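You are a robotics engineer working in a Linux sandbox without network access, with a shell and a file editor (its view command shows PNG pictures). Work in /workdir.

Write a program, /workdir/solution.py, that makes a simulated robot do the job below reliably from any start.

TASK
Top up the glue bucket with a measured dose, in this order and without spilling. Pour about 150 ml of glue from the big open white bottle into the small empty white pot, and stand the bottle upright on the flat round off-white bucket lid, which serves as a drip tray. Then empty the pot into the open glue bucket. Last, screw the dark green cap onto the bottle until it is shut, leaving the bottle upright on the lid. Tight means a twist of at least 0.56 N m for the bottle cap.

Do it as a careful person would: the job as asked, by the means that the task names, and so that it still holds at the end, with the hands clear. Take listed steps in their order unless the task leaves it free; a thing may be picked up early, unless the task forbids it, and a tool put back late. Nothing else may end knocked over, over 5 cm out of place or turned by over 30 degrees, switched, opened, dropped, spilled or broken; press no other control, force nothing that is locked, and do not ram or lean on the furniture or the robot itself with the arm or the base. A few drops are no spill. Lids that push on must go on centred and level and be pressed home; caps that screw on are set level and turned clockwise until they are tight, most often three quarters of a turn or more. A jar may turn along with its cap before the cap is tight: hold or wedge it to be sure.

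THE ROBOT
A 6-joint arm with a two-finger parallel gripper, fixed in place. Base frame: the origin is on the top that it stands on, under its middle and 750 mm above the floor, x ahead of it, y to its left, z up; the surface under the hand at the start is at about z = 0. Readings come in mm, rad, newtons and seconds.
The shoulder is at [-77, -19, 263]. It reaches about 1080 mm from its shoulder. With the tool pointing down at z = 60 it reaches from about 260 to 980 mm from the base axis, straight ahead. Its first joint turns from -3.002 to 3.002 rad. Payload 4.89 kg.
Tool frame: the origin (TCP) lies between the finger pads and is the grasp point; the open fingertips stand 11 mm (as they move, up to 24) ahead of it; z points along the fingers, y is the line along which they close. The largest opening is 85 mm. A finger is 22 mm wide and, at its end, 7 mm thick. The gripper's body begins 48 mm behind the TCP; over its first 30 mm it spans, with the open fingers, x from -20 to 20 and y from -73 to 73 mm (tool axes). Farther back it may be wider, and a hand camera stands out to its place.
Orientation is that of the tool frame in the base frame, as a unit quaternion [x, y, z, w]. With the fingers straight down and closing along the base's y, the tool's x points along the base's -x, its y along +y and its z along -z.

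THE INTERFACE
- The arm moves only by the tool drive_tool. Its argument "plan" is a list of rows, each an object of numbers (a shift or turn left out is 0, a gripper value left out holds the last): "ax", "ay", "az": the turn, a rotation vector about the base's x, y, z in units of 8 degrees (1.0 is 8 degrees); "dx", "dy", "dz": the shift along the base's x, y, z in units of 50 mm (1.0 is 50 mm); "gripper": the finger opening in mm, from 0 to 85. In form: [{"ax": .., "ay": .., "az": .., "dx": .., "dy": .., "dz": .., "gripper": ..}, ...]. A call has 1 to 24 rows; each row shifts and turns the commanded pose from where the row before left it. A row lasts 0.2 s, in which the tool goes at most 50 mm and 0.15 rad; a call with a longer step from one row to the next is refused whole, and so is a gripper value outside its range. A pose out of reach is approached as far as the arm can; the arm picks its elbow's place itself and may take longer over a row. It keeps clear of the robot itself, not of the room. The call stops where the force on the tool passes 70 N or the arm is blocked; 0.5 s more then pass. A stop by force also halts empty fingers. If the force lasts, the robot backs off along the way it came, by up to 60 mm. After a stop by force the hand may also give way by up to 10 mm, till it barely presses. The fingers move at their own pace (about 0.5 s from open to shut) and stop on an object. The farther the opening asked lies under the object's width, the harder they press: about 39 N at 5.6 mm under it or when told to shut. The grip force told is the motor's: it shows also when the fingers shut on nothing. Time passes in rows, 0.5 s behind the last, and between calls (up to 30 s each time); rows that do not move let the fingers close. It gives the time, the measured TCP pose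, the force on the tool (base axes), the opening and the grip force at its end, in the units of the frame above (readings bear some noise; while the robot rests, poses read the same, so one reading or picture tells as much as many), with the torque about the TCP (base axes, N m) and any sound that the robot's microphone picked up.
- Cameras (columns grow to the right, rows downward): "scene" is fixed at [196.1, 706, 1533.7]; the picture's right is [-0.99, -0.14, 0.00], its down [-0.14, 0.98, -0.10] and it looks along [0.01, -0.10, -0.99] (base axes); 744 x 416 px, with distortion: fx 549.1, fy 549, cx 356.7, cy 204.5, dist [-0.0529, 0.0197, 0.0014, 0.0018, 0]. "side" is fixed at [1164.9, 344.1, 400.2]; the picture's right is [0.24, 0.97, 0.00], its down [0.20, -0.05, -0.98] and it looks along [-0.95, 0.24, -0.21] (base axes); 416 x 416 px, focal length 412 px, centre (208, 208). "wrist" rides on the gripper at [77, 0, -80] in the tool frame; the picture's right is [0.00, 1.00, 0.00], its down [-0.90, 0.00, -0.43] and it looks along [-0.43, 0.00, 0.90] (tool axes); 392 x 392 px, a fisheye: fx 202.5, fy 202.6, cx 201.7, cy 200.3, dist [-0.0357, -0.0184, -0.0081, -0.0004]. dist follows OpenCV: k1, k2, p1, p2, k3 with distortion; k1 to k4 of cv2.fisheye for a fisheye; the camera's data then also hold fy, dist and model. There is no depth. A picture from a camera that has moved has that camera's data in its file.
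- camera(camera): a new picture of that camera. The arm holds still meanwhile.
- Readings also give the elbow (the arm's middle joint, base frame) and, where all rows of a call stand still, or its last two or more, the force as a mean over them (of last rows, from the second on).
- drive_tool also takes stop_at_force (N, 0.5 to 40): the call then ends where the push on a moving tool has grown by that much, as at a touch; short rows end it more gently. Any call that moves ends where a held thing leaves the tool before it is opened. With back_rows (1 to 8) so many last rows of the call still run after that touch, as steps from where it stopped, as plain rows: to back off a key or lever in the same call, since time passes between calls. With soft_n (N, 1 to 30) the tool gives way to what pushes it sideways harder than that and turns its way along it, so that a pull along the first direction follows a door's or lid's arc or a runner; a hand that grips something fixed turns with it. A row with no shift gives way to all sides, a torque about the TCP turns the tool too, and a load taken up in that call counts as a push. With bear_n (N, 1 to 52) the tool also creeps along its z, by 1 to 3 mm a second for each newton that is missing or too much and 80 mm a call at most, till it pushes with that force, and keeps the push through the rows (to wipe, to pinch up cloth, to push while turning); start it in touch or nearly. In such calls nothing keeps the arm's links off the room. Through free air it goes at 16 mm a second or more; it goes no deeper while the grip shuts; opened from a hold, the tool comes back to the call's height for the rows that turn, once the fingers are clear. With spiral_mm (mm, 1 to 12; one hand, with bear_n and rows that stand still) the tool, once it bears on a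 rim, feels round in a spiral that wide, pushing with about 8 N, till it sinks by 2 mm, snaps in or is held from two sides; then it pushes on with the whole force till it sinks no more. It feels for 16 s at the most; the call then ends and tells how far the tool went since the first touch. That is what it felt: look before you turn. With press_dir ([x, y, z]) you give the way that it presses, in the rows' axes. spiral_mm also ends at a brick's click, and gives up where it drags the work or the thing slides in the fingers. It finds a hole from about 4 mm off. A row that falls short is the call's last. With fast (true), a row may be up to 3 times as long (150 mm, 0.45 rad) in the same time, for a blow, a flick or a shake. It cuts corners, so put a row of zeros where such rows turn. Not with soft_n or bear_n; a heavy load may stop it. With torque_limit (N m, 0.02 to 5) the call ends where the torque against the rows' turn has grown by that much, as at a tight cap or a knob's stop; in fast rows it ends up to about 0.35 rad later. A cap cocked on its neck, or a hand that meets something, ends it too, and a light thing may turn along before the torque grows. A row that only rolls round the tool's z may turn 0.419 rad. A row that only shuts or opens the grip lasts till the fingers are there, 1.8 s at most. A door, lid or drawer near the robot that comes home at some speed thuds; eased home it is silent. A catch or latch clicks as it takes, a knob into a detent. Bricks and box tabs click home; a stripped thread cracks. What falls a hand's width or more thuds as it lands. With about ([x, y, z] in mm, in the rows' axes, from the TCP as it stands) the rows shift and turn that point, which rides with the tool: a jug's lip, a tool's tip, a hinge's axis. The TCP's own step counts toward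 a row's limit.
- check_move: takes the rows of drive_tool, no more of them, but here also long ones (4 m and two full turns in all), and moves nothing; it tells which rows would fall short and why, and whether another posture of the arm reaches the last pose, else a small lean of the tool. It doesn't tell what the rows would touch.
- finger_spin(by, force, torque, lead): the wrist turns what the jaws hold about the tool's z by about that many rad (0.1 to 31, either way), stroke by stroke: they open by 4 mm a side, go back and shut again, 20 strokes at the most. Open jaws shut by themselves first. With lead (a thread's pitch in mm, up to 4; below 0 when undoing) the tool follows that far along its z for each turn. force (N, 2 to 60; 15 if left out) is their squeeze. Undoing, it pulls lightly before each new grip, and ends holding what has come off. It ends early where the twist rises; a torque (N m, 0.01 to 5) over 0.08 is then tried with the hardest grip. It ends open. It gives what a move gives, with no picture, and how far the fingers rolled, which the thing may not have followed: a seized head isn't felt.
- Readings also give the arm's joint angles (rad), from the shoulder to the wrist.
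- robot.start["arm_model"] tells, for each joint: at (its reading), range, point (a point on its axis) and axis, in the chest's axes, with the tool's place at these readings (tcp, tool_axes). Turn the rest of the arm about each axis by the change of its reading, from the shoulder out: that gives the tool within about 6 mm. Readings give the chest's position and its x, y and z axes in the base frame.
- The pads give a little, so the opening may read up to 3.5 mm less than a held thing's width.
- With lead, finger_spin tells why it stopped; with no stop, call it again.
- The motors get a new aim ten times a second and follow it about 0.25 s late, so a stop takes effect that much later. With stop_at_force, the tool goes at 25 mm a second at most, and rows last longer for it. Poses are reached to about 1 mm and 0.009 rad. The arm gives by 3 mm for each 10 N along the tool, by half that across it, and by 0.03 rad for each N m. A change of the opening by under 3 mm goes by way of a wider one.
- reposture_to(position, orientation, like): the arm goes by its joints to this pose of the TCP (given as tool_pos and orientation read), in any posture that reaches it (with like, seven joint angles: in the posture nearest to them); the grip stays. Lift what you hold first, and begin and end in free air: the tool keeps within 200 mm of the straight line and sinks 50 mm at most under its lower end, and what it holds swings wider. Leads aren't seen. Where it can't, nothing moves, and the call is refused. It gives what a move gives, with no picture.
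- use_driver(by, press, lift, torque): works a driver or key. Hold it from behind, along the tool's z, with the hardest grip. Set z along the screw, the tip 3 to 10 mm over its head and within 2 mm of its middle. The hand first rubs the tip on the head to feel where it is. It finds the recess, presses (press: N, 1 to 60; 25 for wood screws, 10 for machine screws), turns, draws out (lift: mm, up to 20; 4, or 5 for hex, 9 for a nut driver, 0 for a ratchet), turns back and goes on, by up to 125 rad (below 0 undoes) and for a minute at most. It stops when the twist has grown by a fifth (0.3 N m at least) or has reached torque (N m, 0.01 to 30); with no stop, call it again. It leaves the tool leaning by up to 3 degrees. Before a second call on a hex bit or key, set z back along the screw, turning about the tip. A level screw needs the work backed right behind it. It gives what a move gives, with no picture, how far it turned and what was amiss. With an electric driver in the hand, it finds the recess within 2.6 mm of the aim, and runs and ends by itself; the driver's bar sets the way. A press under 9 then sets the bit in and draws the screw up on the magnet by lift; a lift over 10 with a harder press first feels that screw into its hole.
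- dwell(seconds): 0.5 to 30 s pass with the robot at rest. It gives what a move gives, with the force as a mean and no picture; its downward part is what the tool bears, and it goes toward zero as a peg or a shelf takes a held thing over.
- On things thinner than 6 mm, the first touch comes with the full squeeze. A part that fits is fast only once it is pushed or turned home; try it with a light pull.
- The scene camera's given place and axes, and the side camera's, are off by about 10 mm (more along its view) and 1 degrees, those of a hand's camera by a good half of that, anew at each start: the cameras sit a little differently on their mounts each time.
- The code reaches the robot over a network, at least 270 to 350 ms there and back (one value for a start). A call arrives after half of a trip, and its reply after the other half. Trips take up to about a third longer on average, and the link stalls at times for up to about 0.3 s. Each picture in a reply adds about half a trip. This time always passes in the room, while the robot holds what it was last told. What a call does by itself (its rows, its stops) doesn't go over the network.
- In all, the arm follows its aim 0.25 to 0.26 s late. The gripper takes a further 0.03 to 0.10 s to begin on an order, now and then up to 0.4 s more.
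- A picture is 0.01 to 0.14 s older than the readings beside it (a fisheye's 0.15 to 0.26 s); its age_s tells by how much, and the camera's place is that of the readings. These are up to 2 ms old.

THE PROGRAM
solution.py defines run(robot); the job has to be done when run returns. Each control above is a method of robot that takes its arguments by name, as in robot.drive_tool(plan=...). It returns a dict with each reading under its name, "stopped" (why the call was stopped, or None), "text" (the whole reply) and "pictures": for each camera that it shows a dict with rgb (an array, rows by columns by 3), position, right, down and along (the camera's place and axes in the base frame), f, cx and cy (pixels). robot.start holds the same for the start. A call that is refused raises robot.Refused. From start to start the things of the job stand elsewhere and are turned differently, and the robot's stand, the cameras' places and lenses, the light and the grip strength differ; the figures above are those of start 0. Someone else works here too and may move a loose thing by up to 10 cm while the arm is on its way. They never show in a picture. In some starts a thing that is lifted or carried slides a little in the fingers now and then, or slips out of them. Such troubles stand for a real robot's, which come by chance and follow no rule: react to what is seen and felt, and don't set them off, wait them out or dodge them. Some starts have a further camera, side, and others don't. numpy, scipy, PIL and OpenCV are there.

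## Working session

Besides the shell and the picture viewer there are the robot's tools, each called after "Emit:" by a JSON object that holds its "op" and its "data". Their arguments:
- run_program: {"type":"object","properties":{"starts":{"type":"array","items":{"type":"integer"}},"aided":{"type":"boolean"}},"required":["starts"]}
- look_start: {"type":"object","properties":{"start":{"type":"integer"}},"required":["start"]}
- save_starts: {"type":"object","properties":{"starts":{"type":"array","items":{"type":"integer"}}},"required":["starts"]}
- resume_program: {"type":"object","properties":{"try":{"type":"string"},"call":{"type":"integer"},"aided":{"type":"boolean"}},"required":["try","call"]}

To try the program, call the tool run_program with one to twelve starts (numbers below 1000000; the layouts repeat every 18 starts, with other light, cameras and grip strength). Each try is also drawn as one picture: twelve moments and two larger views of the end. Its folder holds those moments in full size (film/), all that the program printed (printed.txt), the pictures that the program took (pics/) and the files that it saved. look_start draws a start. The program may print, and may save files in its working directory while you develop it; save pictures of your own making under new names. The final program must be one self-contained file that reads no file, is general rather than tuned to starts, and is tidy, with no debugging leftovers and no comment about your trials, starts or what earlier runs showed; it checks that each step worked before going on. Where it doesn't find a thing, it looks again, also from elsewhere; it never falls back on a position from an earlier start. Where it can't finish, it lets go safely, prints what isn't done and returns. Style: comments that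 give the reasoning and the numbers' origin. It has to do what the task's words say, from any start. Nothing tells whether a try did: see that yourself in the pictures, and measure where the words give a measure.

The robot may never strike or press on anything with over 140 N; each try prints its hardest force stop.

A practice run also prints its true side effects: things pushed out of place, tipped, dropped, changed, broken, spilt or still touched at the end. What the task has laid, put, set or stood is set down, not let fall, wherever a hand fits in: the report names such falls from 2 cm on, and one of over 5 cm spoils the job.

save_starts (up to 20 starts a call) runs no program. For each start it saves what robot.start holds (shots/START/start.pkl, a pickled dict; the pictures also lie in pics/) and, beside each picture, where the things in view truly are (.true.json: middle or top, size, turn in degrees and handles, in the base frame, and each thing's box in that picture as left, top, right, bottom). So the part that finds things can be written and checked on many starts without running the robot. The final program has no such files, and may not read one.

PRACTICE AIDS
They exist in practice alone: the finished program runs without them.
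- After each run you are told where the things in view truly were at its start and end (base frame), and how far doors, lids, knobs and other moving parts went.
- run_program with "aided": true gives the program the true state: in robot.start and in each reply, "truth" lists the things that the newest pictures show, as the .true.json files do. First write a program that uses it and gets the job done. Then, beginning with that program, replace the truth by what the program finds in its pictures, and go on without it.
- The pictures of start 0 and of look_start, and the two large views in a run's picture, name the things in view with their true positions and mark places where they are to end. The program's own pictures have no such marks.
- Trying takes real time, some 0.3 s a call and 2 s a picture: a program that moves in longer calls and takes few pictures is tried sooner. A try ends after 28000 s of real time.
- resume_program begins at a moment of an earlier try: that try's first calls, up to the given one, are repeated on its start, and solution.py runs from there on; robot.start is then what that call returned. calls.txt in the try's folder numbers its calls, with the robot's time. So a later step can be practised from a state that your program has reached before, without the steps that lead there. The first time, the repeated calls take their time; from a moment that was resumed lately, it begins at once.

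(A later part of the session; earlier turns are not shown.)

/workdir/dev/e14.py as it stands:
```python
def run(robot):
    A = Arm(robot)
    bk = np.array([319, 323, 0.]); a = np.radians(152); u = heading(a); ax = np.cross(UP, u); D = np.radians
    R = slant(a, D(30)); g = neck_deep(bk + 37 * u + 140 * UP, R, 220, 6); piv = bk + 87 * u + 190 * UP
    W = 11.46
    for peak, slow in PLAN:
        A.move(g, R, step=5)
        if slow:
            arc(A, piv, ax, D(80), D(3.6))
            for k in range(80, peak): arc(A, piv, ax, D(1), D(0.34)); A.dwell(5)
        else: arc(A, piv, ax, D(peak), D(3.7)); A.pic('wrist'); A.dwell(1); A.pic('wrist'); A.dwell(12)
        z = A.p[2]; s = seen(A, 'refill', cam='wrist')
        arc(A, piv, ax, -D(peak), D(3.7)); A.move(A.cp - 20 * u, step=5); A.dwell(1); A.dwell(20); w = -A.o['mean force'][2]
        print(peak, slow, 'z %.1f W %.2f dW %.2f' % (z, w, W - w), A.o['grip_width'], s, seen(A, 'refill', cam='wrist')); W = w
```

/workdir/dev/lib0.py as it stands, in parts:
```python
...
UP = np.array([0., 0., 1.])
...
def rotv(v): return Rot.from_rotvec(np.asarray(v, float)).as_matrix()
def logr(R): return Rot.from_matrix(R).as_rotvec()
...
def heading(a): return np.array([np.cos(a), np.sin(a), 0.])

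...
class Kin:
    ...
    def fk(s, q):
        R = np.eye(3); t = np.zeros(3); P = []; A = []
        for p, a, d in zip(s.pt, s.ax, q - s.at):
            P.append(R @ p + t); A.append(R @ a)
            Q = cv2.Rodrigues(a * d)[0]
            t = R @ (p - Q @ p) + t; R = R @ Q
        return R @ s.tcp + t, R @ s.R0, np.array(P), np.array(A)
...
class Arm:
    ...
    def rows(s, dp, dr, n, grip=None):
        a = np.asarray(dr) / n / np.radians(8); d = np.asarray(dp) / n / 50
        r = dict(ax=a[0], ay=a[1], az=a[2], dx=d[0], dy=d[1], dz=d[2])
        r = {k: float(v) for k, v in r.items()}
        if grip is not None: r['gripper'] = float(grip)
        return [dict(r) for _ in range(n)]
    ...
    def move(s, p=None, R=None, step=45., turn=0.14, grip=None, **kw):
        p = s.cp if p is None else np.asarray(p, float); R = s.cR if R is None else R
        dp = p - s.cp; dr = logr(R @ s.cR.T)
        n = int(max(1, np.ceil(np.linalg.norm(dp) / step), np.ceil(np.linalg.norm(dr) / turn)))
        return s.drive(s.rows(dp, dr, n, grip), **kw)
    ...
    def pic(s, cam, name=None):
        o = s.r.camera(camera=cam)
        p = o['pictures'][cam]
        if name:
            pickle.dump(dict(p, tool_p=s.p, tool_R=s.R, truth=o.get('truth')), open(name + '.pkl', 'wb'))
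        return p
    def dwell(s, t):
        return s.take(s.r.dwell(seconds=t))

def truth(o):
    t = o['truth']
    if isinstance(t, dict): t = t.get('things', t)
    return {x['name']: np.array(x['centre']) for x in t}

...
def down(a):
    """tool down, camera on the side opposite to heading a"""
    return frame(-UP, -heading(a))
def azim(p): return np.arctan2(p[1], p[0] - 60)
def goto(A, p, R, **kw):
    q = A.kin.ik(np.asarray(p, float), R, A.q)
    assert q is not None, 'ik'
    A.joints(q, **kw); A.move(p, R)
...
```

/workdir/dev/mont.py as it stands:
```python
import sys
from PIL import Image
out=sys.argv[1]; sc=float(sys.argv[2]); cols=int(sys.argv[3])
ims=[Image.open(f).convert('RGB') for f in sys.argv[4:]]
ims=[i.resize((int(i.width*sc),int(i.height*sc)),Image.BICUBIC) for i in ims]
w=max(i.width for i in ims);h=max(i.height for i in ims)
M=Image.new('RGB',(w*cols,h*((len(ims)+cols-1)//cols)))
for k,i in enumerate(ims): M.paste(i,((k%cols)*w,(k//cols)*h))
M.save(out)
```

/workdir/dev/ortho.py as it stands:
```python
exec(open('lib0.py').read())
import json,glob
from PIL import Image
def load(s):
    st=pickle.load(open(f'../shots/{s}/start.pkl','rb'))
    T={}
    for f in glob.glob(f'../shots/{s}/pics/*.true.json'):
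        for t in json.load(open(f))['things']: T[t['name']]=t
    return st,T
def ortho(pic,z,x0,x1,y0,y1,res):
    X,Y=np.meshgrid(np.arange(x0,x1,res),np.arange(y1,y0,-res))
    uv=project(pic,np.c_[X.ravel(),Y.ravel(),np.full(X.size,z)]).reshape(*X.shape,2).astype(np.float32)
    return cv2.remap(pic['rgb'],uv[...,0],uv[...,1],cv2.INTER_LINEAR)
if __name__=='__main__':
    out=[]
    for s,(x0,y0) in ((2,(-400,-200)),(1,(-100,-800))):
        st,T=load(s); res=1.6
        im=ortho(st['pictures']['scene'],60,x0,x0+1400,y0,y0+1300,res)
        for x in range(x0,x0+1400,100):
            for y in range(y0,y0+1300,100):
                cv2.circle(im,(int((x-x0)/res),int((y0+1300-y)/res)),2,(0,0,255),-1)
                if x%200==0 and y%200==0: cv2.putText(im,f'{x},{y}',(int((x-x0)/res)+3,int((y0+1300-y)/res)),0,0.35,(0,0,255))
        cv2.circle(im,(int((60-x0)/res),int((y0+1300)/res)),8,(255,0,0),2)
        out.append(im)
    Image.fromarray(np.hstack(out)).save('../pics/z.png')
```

Emit:
{"op": "resume_program", "data": {"try": "021_start0", "call": 36, "aided": true}}

```text
start 0: the program ran to its end; ended at 464 s after 88 calls; force stops 0; side effects: glue bottle is still touched; picture: runs/024_start0/film.png
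truly, at the start (base frame, mm): glue refill bottle middle [284.0, 853.0, 119.0], turned 54.0 degrees; glue pot middle [618.0, 678.0, 45.0], turned -1.0 degrees; bucket lid middle [288.0, 659.0, 5.0], turned -175.0 degrees; glue bucket middle [319.0, 323.0, 95.0], turned -172.0 degrees
truly, at the end (base frame, mm): glue refill bottle middle [302.0, 332.0, 251.0], turned 107.0 degrees; glue pot middle [60.0, 458.0, 45.0], turned 39.0 degrees; bucket lid middle [288.0, 659.0, 5.0], turned -175.0 degrees; glue bucket middle [319.0, 323.0, 95.0], turned -172.0 degrees; honeycomb pad middle [311.0, 93.0, 314.0], turned -83.0 degrees; honeycomb pad middle [312.0, 96.0, 284.0], turned -84.0 degrees; honeycomb pad middle [310.0, 93.0, 254.0], turned -82.0 degrees; honeycomb pad middle [307.0, 94.0, 224.0], turned -83.0 degrees; bucket handle middle [372.0, 330.0, 94.0], turned to -135.0 degrees (shut -135.0, open 135.0); honeycomb pad middle [306.0, 96.0, 194.0], turned -83.0 degrees; honeycomb pad middle [449.0, 75.0, 314.0], turned -80.0 degrees; honeycomb pad middle [454.0, 77.0, 284.0], turned -80.0 degrees; honeycomb pad middle [306.0, 99.0, 164.0], turned -84.0 degrees; honeycomb pad middle [455.0, 77.0, 254.0], turned -80.0 degrees; honeycomb pad middle [453.0, 73.0, 224.0], turned -79.0 degrees; honeycomb pad middle [305.0, 87.0, 135.0], turned -83.0 degrees
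truly, parts that move: bucket handle turns from -135 (shut) to 135 (open) degrees: -135 at the start, -135 to -135 on the way, -135 at the end
82 0 z 267.8 W 11.44 dW 0.02 37.3 [('l bottle', [189.0, 390.0, 249.0], 81)] [('l bottle', [304.0, 331.0, 255.0], 0)]
84 0 z 261.2 W 11.22 dW 0.22 36.6 [('l bottle', [190.0, 392.0, 246.0], 83)] [('l bottle', [303.0, 331.0, 253.0], 0)]
86 0 z 255.6 W 10.76 dW 0.46 36.6 [('l bottle', [189.0, 391.0, 244.0], 84)] [('l bottle', [303.0, 331.0, 253.0], 0)]
86 0 z 254.9 W 10.31 dW 0.45 36.6 [('l bottle', [189.0, 391.0, 244.0], 84)] [('l bottle', [303.0, 332.0, 252.0], 0)]
87.5 0 z 251.1 W 9.33 dW 0.98 36.6 [('l bottle', [188.0, 392.0, 242.0], 86)] [('l bottle', [303.0, 332.0, 251.0], 0)]
89 0 z 245.1 W 8.30 dW 1.03 36.6 [('l bottle', [187.0, 393.0, 240.0], 88)] [('l bottle', [303.0, 332.0, 251.0], 0)]
90 0 z 242.9 W 7.83 dW 0.47 36.6 [('l bottle', [187.0, 393.0, 239.0], 89)] [('l bottle', [302.0, 332.0, 251.0], 0)]
```

```bash
cd /workdir/dev; (cat lib0.py e14.py; echo "PLAN = [(88, 1), (88, 0)]") > ../solution.py
```

```text
(no output)
```

Emit:
{"op": "resume_program", "data": {"try": "021_start0", "call": 36, "aided": true}}

```text
start 0: the program ran to its end; ended at 236 s after 36 calls; force stops 0; side effects: glue bottle is still touched; picture: runs/025_start0/film.png
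truly, at the start (base frame, mm): glue refill bottle middle [284.0, 853.0, 119.0], turned 54.0 degrees; glue pot middle [618.0, 678.0, 45.0], turned -1.0 degrees; bucket lid middle [288.0, 659.0, 5.0], turned -175.0 degrees; glue bucket middle [319.0, 323.0, 95.0], turned -172.0 degrees
truly, at the end (base frame, mm): glue refill bottle middle [303.0, 332.0, 254.0], turned 106.0 degrees; glue pot middle [60.0, 458.0, 45.0], turned 39.0 degrees; bucket lid middle [288.0, 659.0, 5.0], turned -175.0 degrees; glue bucket middle [319.0, 323.0, 95.0], turned -172.0 degrees; honeycomb pad middle [311.0, 93.0, 314.0], turned -83.0 degrees; honeycomb pad middle [312.0, 96.0, 284.0], turned -84.0 degrees; honeycomb pad middle [310.0, 93.0, 254.0], turned -82.0 degrees; honeycomb pad middle [307.0, 94.0, 224.0], turned -83.0 degrees; bucket handle middle [372.0, 331.0, 94.0], turned to -135.0 degrees (shut -135.0, open 135.0); honeycomb pad middle [306.0, 96.0, 194.0], turned -83.0 degrees; honeycomb pad middle [449.0, 75.0, 314.0], turned -80.0 degrees; honeycomb pad middle [454.0, 77.0, 284.0], turned -80.0 degrees; honeycomb pad middle [306.0, 99.0, 164.0], turned -84.0 degrees; honeycomb pad middle [455.0, 77.0, 254.0], turned -80.0 degrees; honeycomb pad middle [453.0, 73.0, 224.0], turned -79.0 degrees; honeycomb pad middle [305.0, 87.0, 135.0], turned -83.0 degrees
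truly, parts that move: bucket handle turns from -135 (shut) to 135 (open) degrees: -135 at the start, -135 to -135 on the way, -135 at the end
88 1 z 249.8 W 11.13 dW 0.33 37.1 [('l bottle', [185.0, 393.0, 243.0], 87)] [('l bottle', [304.0, 329.0, 256.0], 0)]
88 0 z 249.5 W 9.09 dW 2.04 36.4 [('l bottle', [186.0, 393.0, 242.0], 86)] [('l bottle', [303.0, 332.0, 254.0], 0)]
```

```bash
cd /workdir/dev; cat > e15.py <<'EOF'
def run(robot):
    A = Arm(robot); t0 = time.time()
    print('t0', time.strftime('%H:%M:%S'))
    A.dwell(5); print('dwell5', round(time.time() - t0, 1)); t0 = time.time()
    T = truth(robot.start)
    names = ['glue bucket', 'bucket lid', 'glue pot', 'glue refill bottle']
    for n, h in zip(names, (330, 200, 170, 300)):
        if n not in T: continue
        c = T[n] * [1, 1, 0]; az = azim(c)
        for k, da in enumerate((-0.8, 0.8)):
            a = az + da; tilt = 0.25
            R = rotv(np.cross(heading(a), UP) * tilt) @ down(a)
            p = c + h * UP - 0 * heading(a)
            while np.hypot(p[0] - 60, p[1]) > 860: p = p - 10 * heading(az)
            if k == 0: goto(A, [p[0], p[1], 380], R)
            A.move(p, R); A.dwell(0.5); A.pic('wrist', '%s%d' % (n.split()[-1], k))
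        A.move([p[0], p[1], 380])
    print('moves', A.o['time'], round(time.time() - t0, 1), time.strftime('%H:%M:%S'))
EOF
cat lib0.py e15.py > ../solution.py
```

```text
(no output)
```

Emit:
{"op": "run_program", "data": {"starts": [1,3,4,5,6,7], "aided": true}}

```text
start 1: the program ran to its end; ended at 66 s after 37 calls; force stops 0; side effects: none; picture: runs/026_start1/film.png
truly, at the start (base frame, mm): glue refill bottle middle [697.0, -521.0, 119.0], turned 40.0 degrees; glue pot middle [342.0, -411.0, 45.0], turned -152.0 degrees; bucket lid middle [495.0, -240.0, 5.0], turned -45.0 degrees; glue bucket middle [713.0, -38.0, 95.0], turned -37.0 degrees
truly, at the end (base frame, mm): glue refill bottle middle [697.0, -521.0, 119.0], turned 40.0 degrees; glue pot middle [342.0, -411.0, 45.0], turned -152.0 degrees; bucket lid middle [495.0, -240.0, 5.0], turned -45.0 degrees; glue bucket middle [713.0, -38.0, 95.0], turned -37.0 degrees; bottle cap middle [545.0, -587.0, 8.0], turned -45.0 degrees; paper scrap middle [698.0, -317.0, 2.0], turned -45.0 degrees; iron weight middle [824.0, -732.0, 38.0], turned -41.0 degrees
truly, parts that move: bucket handle turns from -135 (shut) to 135 (open) degrees: -135 at the start, -135 to -135 on the way, -135 at the end
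t0 02:45:36
dwell5 4.3
moves 66.1 75.6 02:46:56

start 3: the program ran to its end; ended at 63 s after 37 calls; force stops 0; side effects: none; picture: runs/026_start3/film.png
truly, at the start (base frame, mm): glue refill bottle middle [198.0, 786.0, 119.0], turned -180.0 degrees; glue pot middle [441.0, 861.0, 45.0], turned 7.0 degrees; bucket lid middle [280.0, 620.0, 5.0], turned -180.0 degrees; glue bucket middle [269.0, 323.0, 95.0], turned -172.0 degrees; honeycomb pad middle [399.0, 75.0, 314.0], turned -80.0 degrees; honeycomb pad middle [261.0, 93.0, 314.0], turned -83.0 degrees; honeycomb pad middle [404.0, 77.0, 284.0], turned -80.0 degrees; honeycomb pad middle [262.0, 96.0, 284.0], turned -84.0 degrees; honeycomb pad middle [405.0, 77.0, 254.0], turned -80.0 degrees; honeycomb pad middle [260.0, 93.0, 254.0], turned -82.0 degrees; honeycomb pad middle [403.0, 73.0, 224.0], turned -79.0 degrees; honeycomb pad middle [257.0, 94.0, 224.0], turned -83.0 degrees; honeycomb pad middle [408.0, 69.0, 194.0], turned -80.0 degrees; honeycomb pad middle [457.0, -111.0, 344.0], turned -81.0 degrees; honeycomb pad middle [256.0, 96.0, 194.0], turned -83.0 degrees; honeycomb pad middle [405.0, 75.0, 164.0], turned -80.0 degrees
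truly, at the end (base frame, mm): glue refill bottle middle [198.0, 786.0, 119.0], turned -180.0 degrees; glue pot middle [441.0, 861.0, 45.0], turned 7.0 degrees; bucket lid middle [280.0, 620.0, 5.0], turned -180.0 degrees; glue bucket middle [269.0, 323.0, 95.0], turned -172.0 degrees
truly, parts that move: bucket handle turns from -135 (shut) to 135 (open) degrees: -135 at the start, -135 to -135 on the way, -135 at the end
t0 02:45:09
dwell5 5.5
moves 62.4 78.8 02:46:33

start 4: the program ran to its end; ended at 60 s after 37 calls; force stops 0; side effects: none; picture: runs/026_start4/film.png
truly, at the start (base frame, mm): glue refill bottle middle [223.0, 821.0, 119.0], turned -10.0 degrees; glue pot middle [485.0, 673.0, 45.0], turned -151.0 degrees; bucket lid middle [280.0, 620.0, 5.0], turned 180.0 degrees; glue bucket middle [269.0, 323.0, 95.0], turned -172.0 degrees; honeycomb pad middle [261.0, 93.0, 314.0], turned -83.0 degrees; honeycomb pad middle [262.0, 96.0, 284.0], turned -84.0 degrees; bucket handle middle [322.0, 330.0, 94.0], turned to -135.0 degrees (shut -135.0, open 135.0); honeycomb pad middle [399.0, 75.0, 314.0], turned -80.0 degrees; honeycomb pad middle [260.0, 93.0, 254.0], turned -82.0 degrees; honeycomb pad middle [404.0, 77.0, 284.0], turned -80.0 degrees; honeycomb pad middle [257.0, 94.0, 224.0], turned -83.0 degrees; honeycomb pad middle [405.0, 77.0, 254.0], turned -80.0 degrees; honeycomb pad middle [256.0, 96.0, 194.0], turned -83.0 degrees; honeycomb pad middle [403.0, 73.0, 224.0], turned -79.0 degrees
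truly, at the end (base frame, mm): glue refill bottle middle [223.0, 821.0, 119.0], turned -10.0 degrees; glue pot middle [485.0, 673.0, 45.0], turned -151.0 degrees; bucket lid middle [280.0, 620.0, 5.0], turned 180.0 degrees; glue bucket middle [269.0, 323.0, 95.0], turned -172.0 degrees
truly, parts that move: bucket handle turns from -135 (shut) to 135 (open) degrees: -135 at the start, -135 to -135 on the way, -135 at the end
t0 02:45:09
dwell5 5.5
moves 59.5 76.5 02:46:31

start 5: the program ran to its end; ended at 63 s after 37 calls; force stops 0; side effects: none; picture: runs/026_start5/film.png
truly, at the start (base frame, mm): glue refill bottle middle [35.0, 656.0, 119.0], turned -174.0 degrees; glue pot middle [544.0, 859.0, 45.0], turned -49.0 degrees; bucket lid middle [215.0, 853.0, 5.0], turned -95.0 degrees; glue bucket middle [269.0, 323.0, 95.0], turned -172.0 degrees; honeycomb pad middle [399.0, 75.0, 314.0], turned -80.0 degrees; honeycomb pad middle [404.0, 77.0, 284.0], turned -80.0 degrees; honeycomb pad middle [405.0, 77.0, 254.0], turned -80.0 degrees; honeycomb pad middle [261.0, 93.0, 314.0], turned -83.0 degrees; honeycomb pad middle [403.0, 73.0, 224.0], turned -79.0 degrees; honeycomb pad middle [262.0, 96.0, 284.0], turned -84.0 degrees; honeycomb pad middle [408.0, 69.0, 194.0], turned -80.0 degrees; honeycomb pad middle [260.0, 93.0, 254.0], turned -82.0 degrees; honeycomb pad middle [405.0, 75.0, 164.0], turned -80.0 degrees; honeycomb pad middle [257.0, 94.0, 224.0], turned -83.0 degrees; honeycomb pad middle [457.0, -111.0, 344.0], turned -81.0 degrees; honeycomb pad middle [256.0, 96.0, 194.0], turned -83.0 degrees
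truly, at the end (base frame, mm): glue refill bottle middle [35.0, 656.0, 119.0], turned -174.0 degrees; glue pot middle [544.0, 859.0, 45.0], turned -49.0 degrees; bucket lid middle [215.0, 853.0, 5.0], turned -95.0 degrees; glue bucket middle [269.0, 323.0, 95.0], turned -172.0 degrees; paper scrap middle [83.0, 531.0, 2.0], turned 180.0 degrees; bottle cap middle [0.0, 830.0, 8.0], turned 180.0 degrees
truly, parts that move: bucket handle turns from -135 (shut) to 135 (open) degrees: -135 at the start, -135 to -135 on the way, -135 at the end
t0 02:45:09
dwell5 5.6
moves 62.5 81.6 02:46:36

start 6: the program ran to its end; ended at 62 s after 37 calls; force stops 0; side effects: none; picture: runs/026_start6/film.png
truly, at the start (base frame, mm): glue refill bottle middle [118.0, 893.0, 119.0], turned -4.0 degrees; glue pot middle [454.0, 875.0, 45.0], turned -147.0 degrees; bucket lid middle [280.0, 620.0, 5.0], turned -180.0 degrees; glue bucket middle [269.0, 323.0, 95.0], turned -172.0 degrees
truly, at the end (base frame, mm): glue refill bottle middle [118.0, 893.0, 119.0], turned -4.0 degrees; glue pot middle [454.0, 875.0, 45.0], turned -147.0 degrees; bucket lid middle [280.0, 620.0, 5.0], turned -180.0 degrees; glue bucket middle [269.0, 323.0, 95.0], turned -172.0 degrees; bottle cap middle [0.0, 830.0, 8.0], turned -180.0 degrees
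truly, parts that move: bucket handle turns from -135 (shut) to 135 (open) degrees: -135 at the start, -135 to -135 on the way, -135 at the end
t0 02:45:09
dwell5 5.6
moves 61.6 80.6 02:46:35

start 7: the program ran to its end; ended at 61 s after 37 calls; force stops 0; side effects: none; picture: runs/026_start7/film.png
truly, at the start (base frame, mm): glue refill bottle middle [103.0, 824.0, 119.0], turned 173.0 degrees; glue pot middle [553.0, 797.0, 45.0], turned -97.0 degrees; bucket lid middle [291.0, 562.0, 5.0], turned 0.0 degrees; glue bucket middle [269.0, 273.0, 95.0], turned -172.0 degrees
truly, at the end (base frame, mm): glue refill bottle middle [103.0, 824.0, 119.0], turned 173.0 degrees; glue pot middle [553.0, 797.0, 45.0], turned -97.0 degrees; bucket lid middle [291.0, 562.0, 5.0], turned 0.0 degrees; glue bucket middle [269.0, 273.0, 95.0], turned -172.0 degrees; bottle cap middle [0.0, 780.0, 8.0], turned -180.0 degrees
truly, parts that move: bucket handle turns from -135 (shut) to 135 (open) degrees: -135 at the start, -135 to -135 on the way, -135 at the end
t0 02:45:36
dwell5 5.2
moves 60.7 77.5 02:46:59
```

```bash
cd /workdir; ls runs | tail -n 6
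```

```text
026_start1
026_start3
026_start4
026_start5
026_start6
026_start7
```

```bash
cd /workdir/dev; cat > t.py <<'EOF'
exec(open('ortho.py').read().split("if __name__")[0])
for s in range(18):
    st,T=load(s); c=lambda n: [int(x) for x in T[n]['centre'][:2]] if n in T else None
    p=st['pictures']['scene']
    print(s,'bk',c('glue bucket'),'lid',c('bucket lid'),'pot',c('glue pot'),'bot',c('glue refill bottle'),'tool',np.round(st['tool_pos']).astype(int).tolist(),'cam',np.round(p['position']).astype(int).tolist(),p['rgb'].shape[:2],int(p['f']),'q1 %.2f'%st['joint angles'][0])
EOF
python3 t.py; python3 mont.py ../pics/z.png 0.8 2 ../shots/{1,16,5,7}/pics/*scene.png
```

```text
0 bk [319, 323] lid [288, 659] pot [618, 678] bot [284, 853] tool [-136, 433, 522] cam [196, 706, 1534] (416, 744) 549 q1 1.71
1 bk [713, -38] lid [495, -240] pot [342, -411] bot [697, -521] tool [191, -434, 543] cam [744, -589, 1128] (416, 744) 453 q1 -1.58
2 bk [269, 323] lid [280, 620] pot [390, 830] bot [137, 880] tool [393, 265, 557] cam [238, 862, 1502] (416, 744) 549 q1 0.35
3 bk [269, 323] lid [280, 620] pot [441, 861] bot [198, 786] tool [390, 189, 517] cam [356, 748, 1522] (416, 744) 549 q1 0.16
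4 bk [269, 323] lid [280, 620] pot [485, 673] bot [223, 821] tool [305, 434, 467] cam [286, 858, 1038] (416, 744) 461 q1 0.79
5 bk [269, 323] lid [215, 853] pot [544, 859] bot [35, 656] tool [486, 279, 505] cam [42, 616, 1187] (416, 744) 418 q1 0.31
6 bk [269, 323] lid [280, 620] pot [454, 875] bot [118, 893] tool [-220, 420, 517] cam [49, 823, 1216] (416, 744) 494 q1 1.89
7 bk [269, 273] lid [291, 562] pot [553, 797] bot [103, 824] tool [69, 382, 560] cam [176, 675, 1584] (416, 744) 549 q1 1.19
8 bk [269, 323] lid [280, 620] pot [478, 667] bot [207, 856] tool [-192, 497, 465] cam [173, 731, 1460] (416, 744) 549 q1 1.80
9 bk [269, 323] lid [280, 620] pot [550, 737] bot [277, 831] tool [-92, 459, 504] cam [294, 733, 1151] (416, 744) 355 q1 1.61
10 bk [319, 323] lid [330, 620] pot [540, 861] bot [161, 820] tool [383, 237, 550] cam [56, 871, 1152] (416, 744) 384 q1 0.29
11 bk [269, 323] lid [280, 620] pot [550, 692] bot [141, 842] tool [416, 227, 547] cam [81, 972, 1428] (416, 744) 456 q1 0.24
12 bk [319, 323] lid [330, 620] pot [696, 762] bot [285, 874] tool [315, 418, 538] cam [213, 870, 1167] (416, 744) 500 q1 0.75
13 bk [269, 323] lid [398, 642] pot [604, 793] bot [209, 824] tool [-103, 464, 493] cam [164, 916, 1134] (416, 744) 512 q1 1.63
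14 bk [269, 273] lid [238, 732] pot [593, 655] bot [37, 650] tool [363, 256, 493] cam [105, 520, 1490] (416, 744) 549 q1 0.36
15 bk [269, 323] lid [280, 620] pot [473, 742] bot [72, 680] tool [-99, 464, 478] cam [55, 683, 1116] (416, 744) 447 q1 1.62
16 bk [531, 477] lid [520, 180] pot [559, -57] bot [707, 140] tool [450, 267, 508] cam [685, 74, 1107] (416, 744) 464 q1 0.31
17 bk [269, 323] lid [251, 619] pot [507, 867] bot [158, 854] tool [-78, 468, 519] cam [142, 748, 1553] (416, 744) 549 q1 1.58
```

View /workdir/pics/z.png

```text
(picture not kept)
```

```bash
cd /workdir/dev; python3 mont.py ../pics/z2.png 0.72 4 $(ls ../runs/026_start1/pics/*wrist.png | tail -n 8) $(ls ../runs/026_start5/pics/*wrist.png | tail -n 4)
```

```text
(no output)
```

View /workdir/pics/z2.png

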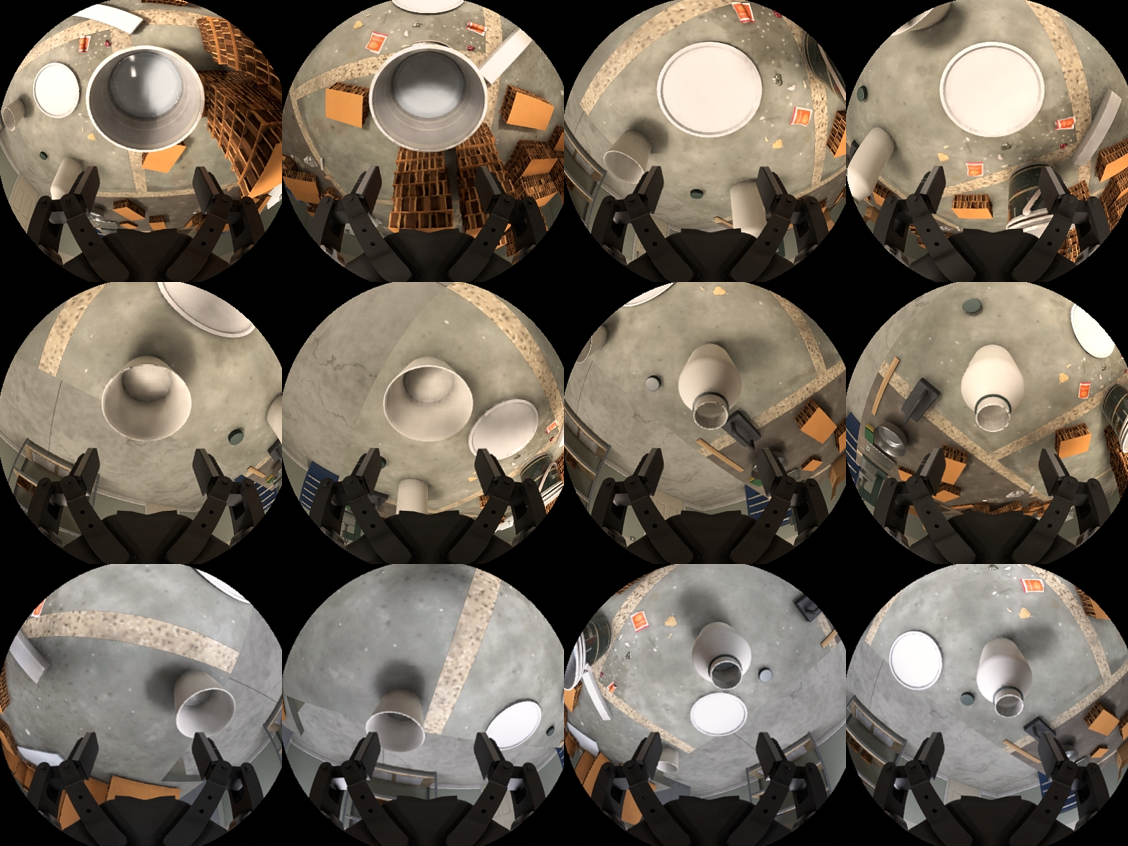

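```bash
cd /workdir; for r in 005 006; do echo == $r; sed -n '/^def run/,$p' runs/${r}_start16/solution.py | tail -n 22 | cut -c1-230; tail -n 16 runs/${r}_start16/printed.txt | cut -c1-260; done
```

```text
== 005
def run(robot):
    A = Arm(robot)
    T = truth(robot.start)
    b = T['glue refill bottle'] * [1, 1, 0]; lid = T['bucket lid'] * [1, 1, 0]
    cap = np.array([800, -30, 0.])
    D = frame([0, 0, -1], [-1, 0, 0])
    A.move(b + 300 * UP, D); A.move(b + 240 * UP, D, step=15); A.grip(0); A.brief('neck')
    A.move(b + 258 * UP, step=6); A.dwell(3); A.brief('lifted')
    A.move(lid + 258 * UP, step=15); A.brief()
    A.move(lid + 238 * UP, step=3, stop_at_force=9); A.brief('down'); A.grip(85)
    A.move(lid + 320 * UP, D); print(A.where())
    A.move(cap + 320 * UP, D); A.move(cap + 60 * UP, D); A.move(cap + 24 * UP, step=12); A.grip(0); A.brief('cap')
    A.pic('wrist', 'cap_held')
    A.move(cap + 320 * UP); print(A.where('cap'))
    A.move(lid + 320 * UP); A.move(lid + 280 * UP, step=15); A.brief('over'); print(A.where('cap'))
    A.pic('wrist', 'cap_over')
    A.move(lid + 245 * UP, step=3, stop_at_force=5); A.brief('on'); print(A.where('cap'))
    A.pic('wrist', 'cap_on')
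    for k in range(3):
        o = A.take(robot.finger_spin(by=8, force=30, torque=0.7, lead=3)); print(o['text'])
        print([x for x in robot.camera(camera='side')['truth'] if 'bottle' in x['name'] or 'lid' in x['name']])
time: 116.5
tool_pos: [516.7, 182.7, 277.3]
orientation: [-0.271, 0.962, -0.006, -0.003]
force: [1.1, 0.3, -0.5]
mean force: [-0.1, -0.06, -0.08]
ft_torque: [-0.02, -0.01, -0.03]
grip_width: 0.2
finger_force: 21.6
joint angles: [0.112, 0.049, 0.0, 1.965, 2.011, 1.585, -0.438]
elbow: [79.9, 9.3, 688.0]
chest position: [-0.1, -0.0, 262.9]
chest axes: [[1.0, 0.0, 0.0], [0.0, 1.0, 0.0], [0.0, 0.0, 1.0]]
fingers rolled: 0.0
strokes: 0
stopped: the jaws are shut, and hold nothing
[{'name': 'glue refill bottle', 'centre': [516.0, 184.0, 128.0], 'size': [100.0, 100.0, 238.0], 'yaw': -97.0, 'tilt': 0, 'foot_top_z': [9.0, 247.0]}, {'name': 'bucket lid', 'centre': [520.0, 180.0, 4.0], 'size': [202.0, 202.0, 9.0], 'yaw': -1.0, 'tilt': 0, 'fo
== 006
def run(robot):
    A = Arm(robot)
    c = np.array([519, 180, 0.])
    def st():
        return [(x['name'][-6:], x['centre'], x['yaw']) for x in robot.camera(camera='side')['truth'] if 'bottle' in x['name'] or 'lid' in x['name']]
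    R0 = A.R.copy()
    A.move(c + 257 * UP, frame([0, 0, -1], R0[:, 0]), step=5); R0 = A.cR.copy()
    for push in (0, 15, 25, 35, 45):
        A.grip(0); A.brief('grip')
        if push:
            A.drive([{}] * 5, bear_n=push); A.sync(); A.brief('bear %d' % push)
        for k in range(3):
            kw = dict(bear_n=push) if push else {}
            A.drive(A.rows(np.zeros(3), -UP * 0.25, 4), **kw); A.brief('  turn'); print('   ', A.o['text'].split('\n')[-1], A.q[5])
        print(st())
        A.grip(70); A.sync(); A.move(c + 257 * UP, R0)
  turn p [519.7, 180.6, 246.2] F [1.4, 0.3, 35.2] T [-0.08, 0.08, 0.4] w 42.6 36.4
    chest axes: [[1.0, 0.0, 0.0006], [0.0, 1.0, 0.0002], [-0.0006, -0.0002, 1.0]] 2.063
  turn p [519.7, 180.8, 246.1] F [1.5, -0.2, 34.6] T [-0.09, 0.1, 0.41] w 42.6 35.6
    chest axes: [[1.0, 0.0, 0.0006], [0.0, 1.0, 0.0002], [-0.0006, -0.0002, 1.0]] 2.316
  turn p [519.7, 180.8, 245.9] F [1.9, 0.8, 33.9] T [-0.03, 0.02, 0.45] w 42.6 35.8
    chest axes: [[1.0, 0.0, 0.0006], [0.0, 1.0, 0.0002], [-0.0006, -0.0002, 1.0]] 2.564
[('bottle', [519.0, 180.0, 128.0], 149.0), ('et lid', [520.0, 181.0, 4.0], -2.0), ('le cap', [519.0, 180.0, 242.0], 90.0)]
grip p [517.2, 180.2, 242.5] F [1.69, -0.21, 0.14] T [-0.03, -0.12, -0.02] w 43.2 36.3
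bear 45 p [518.9, 180.4, 241.6] F [-1.97, -0.73, 32.71] T [-0.04, 0.28, -0.01] w 43.2 36.3
  turn p [519.7, 180.9, 240.6] F [-1.7, -0.2, 45.0] T [0.06, 0.22, 0.56] w 43.2 35.7
    chest axes: [[1.0, 0.0, 0.0008], [0.0, 1.0, 0.0003], [-0.0008, -0.0003, 1.0]] 2.068
  turn p [520.3, 181.0, 239.7] F [-0.9, -0.3, 45.3] T [0.05, 0.1, 0.45] w 43.2 35.7
    chest axes: [[1.0, 0.0, 0.0008], [0.0, 1.0, 0.0003], [-0.0008, -0.0003, 1.0]] 2.323
  turn p [520.2, 180.5, 239.4] F [-0.2, -0.2, 47.0] T [-0.11, 0.07, 0.47] w 43.2 35.6
    chest axes: [[1.0, 0.0, 0.0008], [0.0, 1.0, 0.0003], [-0.0008, -0.0003, 1.0]] 2.564
[('bottle', [521.0, 181.0, 127.0], 113.0), ('et lid', [520.0, 181.0, 4.0], -3.0), ('le cap', [521.0, 181.0, 242.0], 54.0)]
```

```bash
cd /workdir/dev; cat > e15.py <<'EOF'
import re
def run(robot):
    A = Arm(robot)
    def rows_q(qs, p0, R0):
        out = []
        for q in qs:
            p, R = A.kin.fk(np.array(q))[:2]; out += A.rows(p - p0, logr(R @ R0.T), 1); p0, R0 = p, R
        return out
    p0, R0 = A.kin.fk(A.q)[:2]
    for q1 in (-0.2, 0.1, 0.3, 0.45, 0.6, 0.8, 1.0, 1.2, 1.4, 1.6, 1.9):
        q2s = np.arange(-0.14, -0.75, -0.03)
        qs = [[(q1 + A.q[0]) / 2, 0, 1.6, 1.6, 1.57, 0], [q1, 0, 1.6, 1.6, 1.57, 0]] + [[q1, q2, 1.6 - q2, 1.6, 1.57, 0] for q2 in q2s]
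        o = robot.check_move(plan=rows_q(qs, p0, R0))
        print(q1, str(o.get('would fall short'))[:150])
EOF
cat lib0.py e15.py > ../solution.py
```

```text
(no output)
```

Emit:
{"op": "run_program", "data": {"starts": [7,14], "aided": true}}

```text
start 7: the program ran to its end; ended at 4 s after 11 calls; force stops 0; side effects: none; picture: runs/027_start7/film.png
truly, at the start (base frame, mm): glue refill bottle middle [103.0, 824.0, 119.0], turned 173.0 degrees; glue pot middle [553.0, 797.0, 45.0], turned -97.0 degrees; bucket lid middle [291.0, 562.0, 5.0], turned 0.0 degrees; glue bucket middle [269.0, 273.0, 95.0], turned -172.0 degrees
truly, at the end (base frame, mm): glue refill bottle middle [103.0, 824.0, 119.0], turned 173.0 degrees; glue pot middle [553.0, 797.0, 45.0], turned -97.0 degrees; bucket lid middle [291.0, 562.0, 5.0], turned 0.0 degrees; glue bucket middle [269.0, 273.0, 95.0], turned -172.0 degrees
-0.2 row 1, 2, 3, 4, 5, 6, 7, 8, 9, 10, 11, 12, 13, 14, 15, 16, 17, 18, 19, 20, 21, 22, 23 (row 1: the arm would meet the robot's body; short by 344.0 mm a
0.1 None
0.3 None
0.45 None
0.6 row 12, 13, 14, 15, 16, 17, 18, 19, 20, 21, 22, 23 (row 12: the arm would meet the robot's body; short by 11.0 mm and 0.0 rad; no clear posture reache
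0.8 row 9, 10, 11, 12, 13, 14, 15, 16, 17, 18, 19, 20, 21, 22, 23 (row 9: the arm would meet the robot's body; short by 12.0 mm and 0.0 rad; no clear post
1.0 row 8, 9, 10, 11, 12, 13, 14, 15, 16, 17, 18, 19, 20, 21, 22, 23 (row 8: the arm would meet the robot's body; short by 7.0 mm and 0.0 rad; no clear po
1.2 row 9, 10, 11, 12, 13, 14, 15, 16, 17, 18, 19, 20, 21, 22, 23 (row 9: the arm would meet the robot's body; short by 16.0 mm and 0.0 rad; no clear post
1.4 None
1.6 None
1.9 None

start 14: the program ran to its end; ended at 4 s after 11 calls; force stops 0; side effects: none; picture: runs/027_start14/film.png
truly, at the start (base frame, mm): glue refill bottle middle [37.0, 650.0, 119.0], turned 162.0 degrees; glue pot middle [593.0, 655.0, 45.0], turned 19.0 degrees; bucket lid middle [238.0, 732.0, 5.0], turned -97.0 degrees; glue bucket middle [269.0, 273.0, 95.0], turned -172.0 degrees; honeycomb pad middle [399.0, 25.0, 314.0], turned -80.0 degrees; honeycomb pad middle [261.0, 43.0, 314.0], turned -83.0 degrees; honeycomb pad middle [404.0, 27.0, 284.0], turned -80.0 degrees; honeycomb pad middle [262.0, 46.0, 284.0], turned -84.0 degrees; honeycomb pad middle [405.0, 27.0, 254.0], turned -80.0 degrees; honeycomb pad middle [260.0, 43.0, 254.0], turned -82.0 degrees; honeycomb pad middle [403.0, 23.0, 224.0], turned -79.0 degrees; honeycomb pad middle [257.0, 44.0, 224.0], turned -83.0 degrees; honeycomb pad middle [256.0, 46.0, 194.0], turned -83.0 degrees; honeycomb pad middle [408.0, 19.0, 194.0], turned -80.0 degrees; bucket handle middle [322.0, 280.0, 94.0], turned to -135.0 degrees (shut -135.0, open 135.0); honeycomb pad middle [256.0, 49.0, 164.0], turned -84.0 degrees
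truly, at the end (base frame, mm): glue refill bottle middle [37.0, 650.0, 119.0], turned 162.0 degrees; glue pot middle [593.0, 655.0, 45.0], turned 19.0 degrees; bucket lid middle [238.0, 732.0, 5.0], turned -97.0 degrees; glue bucket middle [269.0, 273.0, 95.0], turned -172.0 degrees; honeycomb pad middle [399.0, 25.0, 314.0], turned -80.0 degrees; honeycomb pad middle [261.0, 43.0, 314.0], turned -83.0 degrees; honeycomb pad middle [404.0, 27.0, 284.0], turned -80.0 degrees; honeycomb pad middle [262.0, 46.0, 284.0], turned -84.0 degrees; honeycomb pad middle [405.0, 27.0, 254.0], turned -80.0 degrees; honeycomb pad middle [260.0, 43.0, 254.0], turned -82.0 degrees; honeycomb pad middle [403.0, 23.0, 224.0], turned -79.0 degrees; honeycomb pad middle [257.0, 44.0, 224.0], turned -83.0 degrees; honeycomb pad middle [256.0, 46.0, 194.0], turned -83.0 degrees; honeycomb pad middle [408.0, 19.0, 194.0], turned -80.0 degrees; bucket handle middle [322.0, 280.0, 94.0], turned to -135.0 degrees (shut -135.0, open 135.0); honeycomb pad middle [256.0, 49.0, 164.0], turned -84.0 degrees
truly, parts that move: bucket handle turns from -135 (shut) to 135 (open) degrees: -135 at the start, -135 to -135 on the way, -135 at the end
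-0.2 None
0.1 None
0.3 None
0.45 None
0.6 row 12, 13, 14, 15, 16, 17, 18, 19, 20, 21, 22, 23 (row 12: the arm would meet the robot's body; short by 13.0 mm and 0.0 rad; no clear posture reache
0.8 row 9, 10, 11, 12, 13, 14, 15, 16, 17, 18, 19, 20, 21, 22, 23 (row 9: the arm would meet the robot's body; short by 10.0 mm and 0.0 rad; no clear post
1.0 row 8, 9, 10, 11, 12, 13, 14, 15, 16, 17, 18, 19, 20, 21, 22, 23 (row 8: the arm would meet the robot's body; short by 7.0 mm and 0.0 rad; no clear po
1.2 row 9, 10, 11, 12, 13, 14, 15, 16, 17, 18, 19, 20, 21, 22, 23 (row 9: the arm would meet the robot's body; short by 15.0 mm and 0.0 rad; no clear post
1.4 None
1.6 None
1.9 None
```

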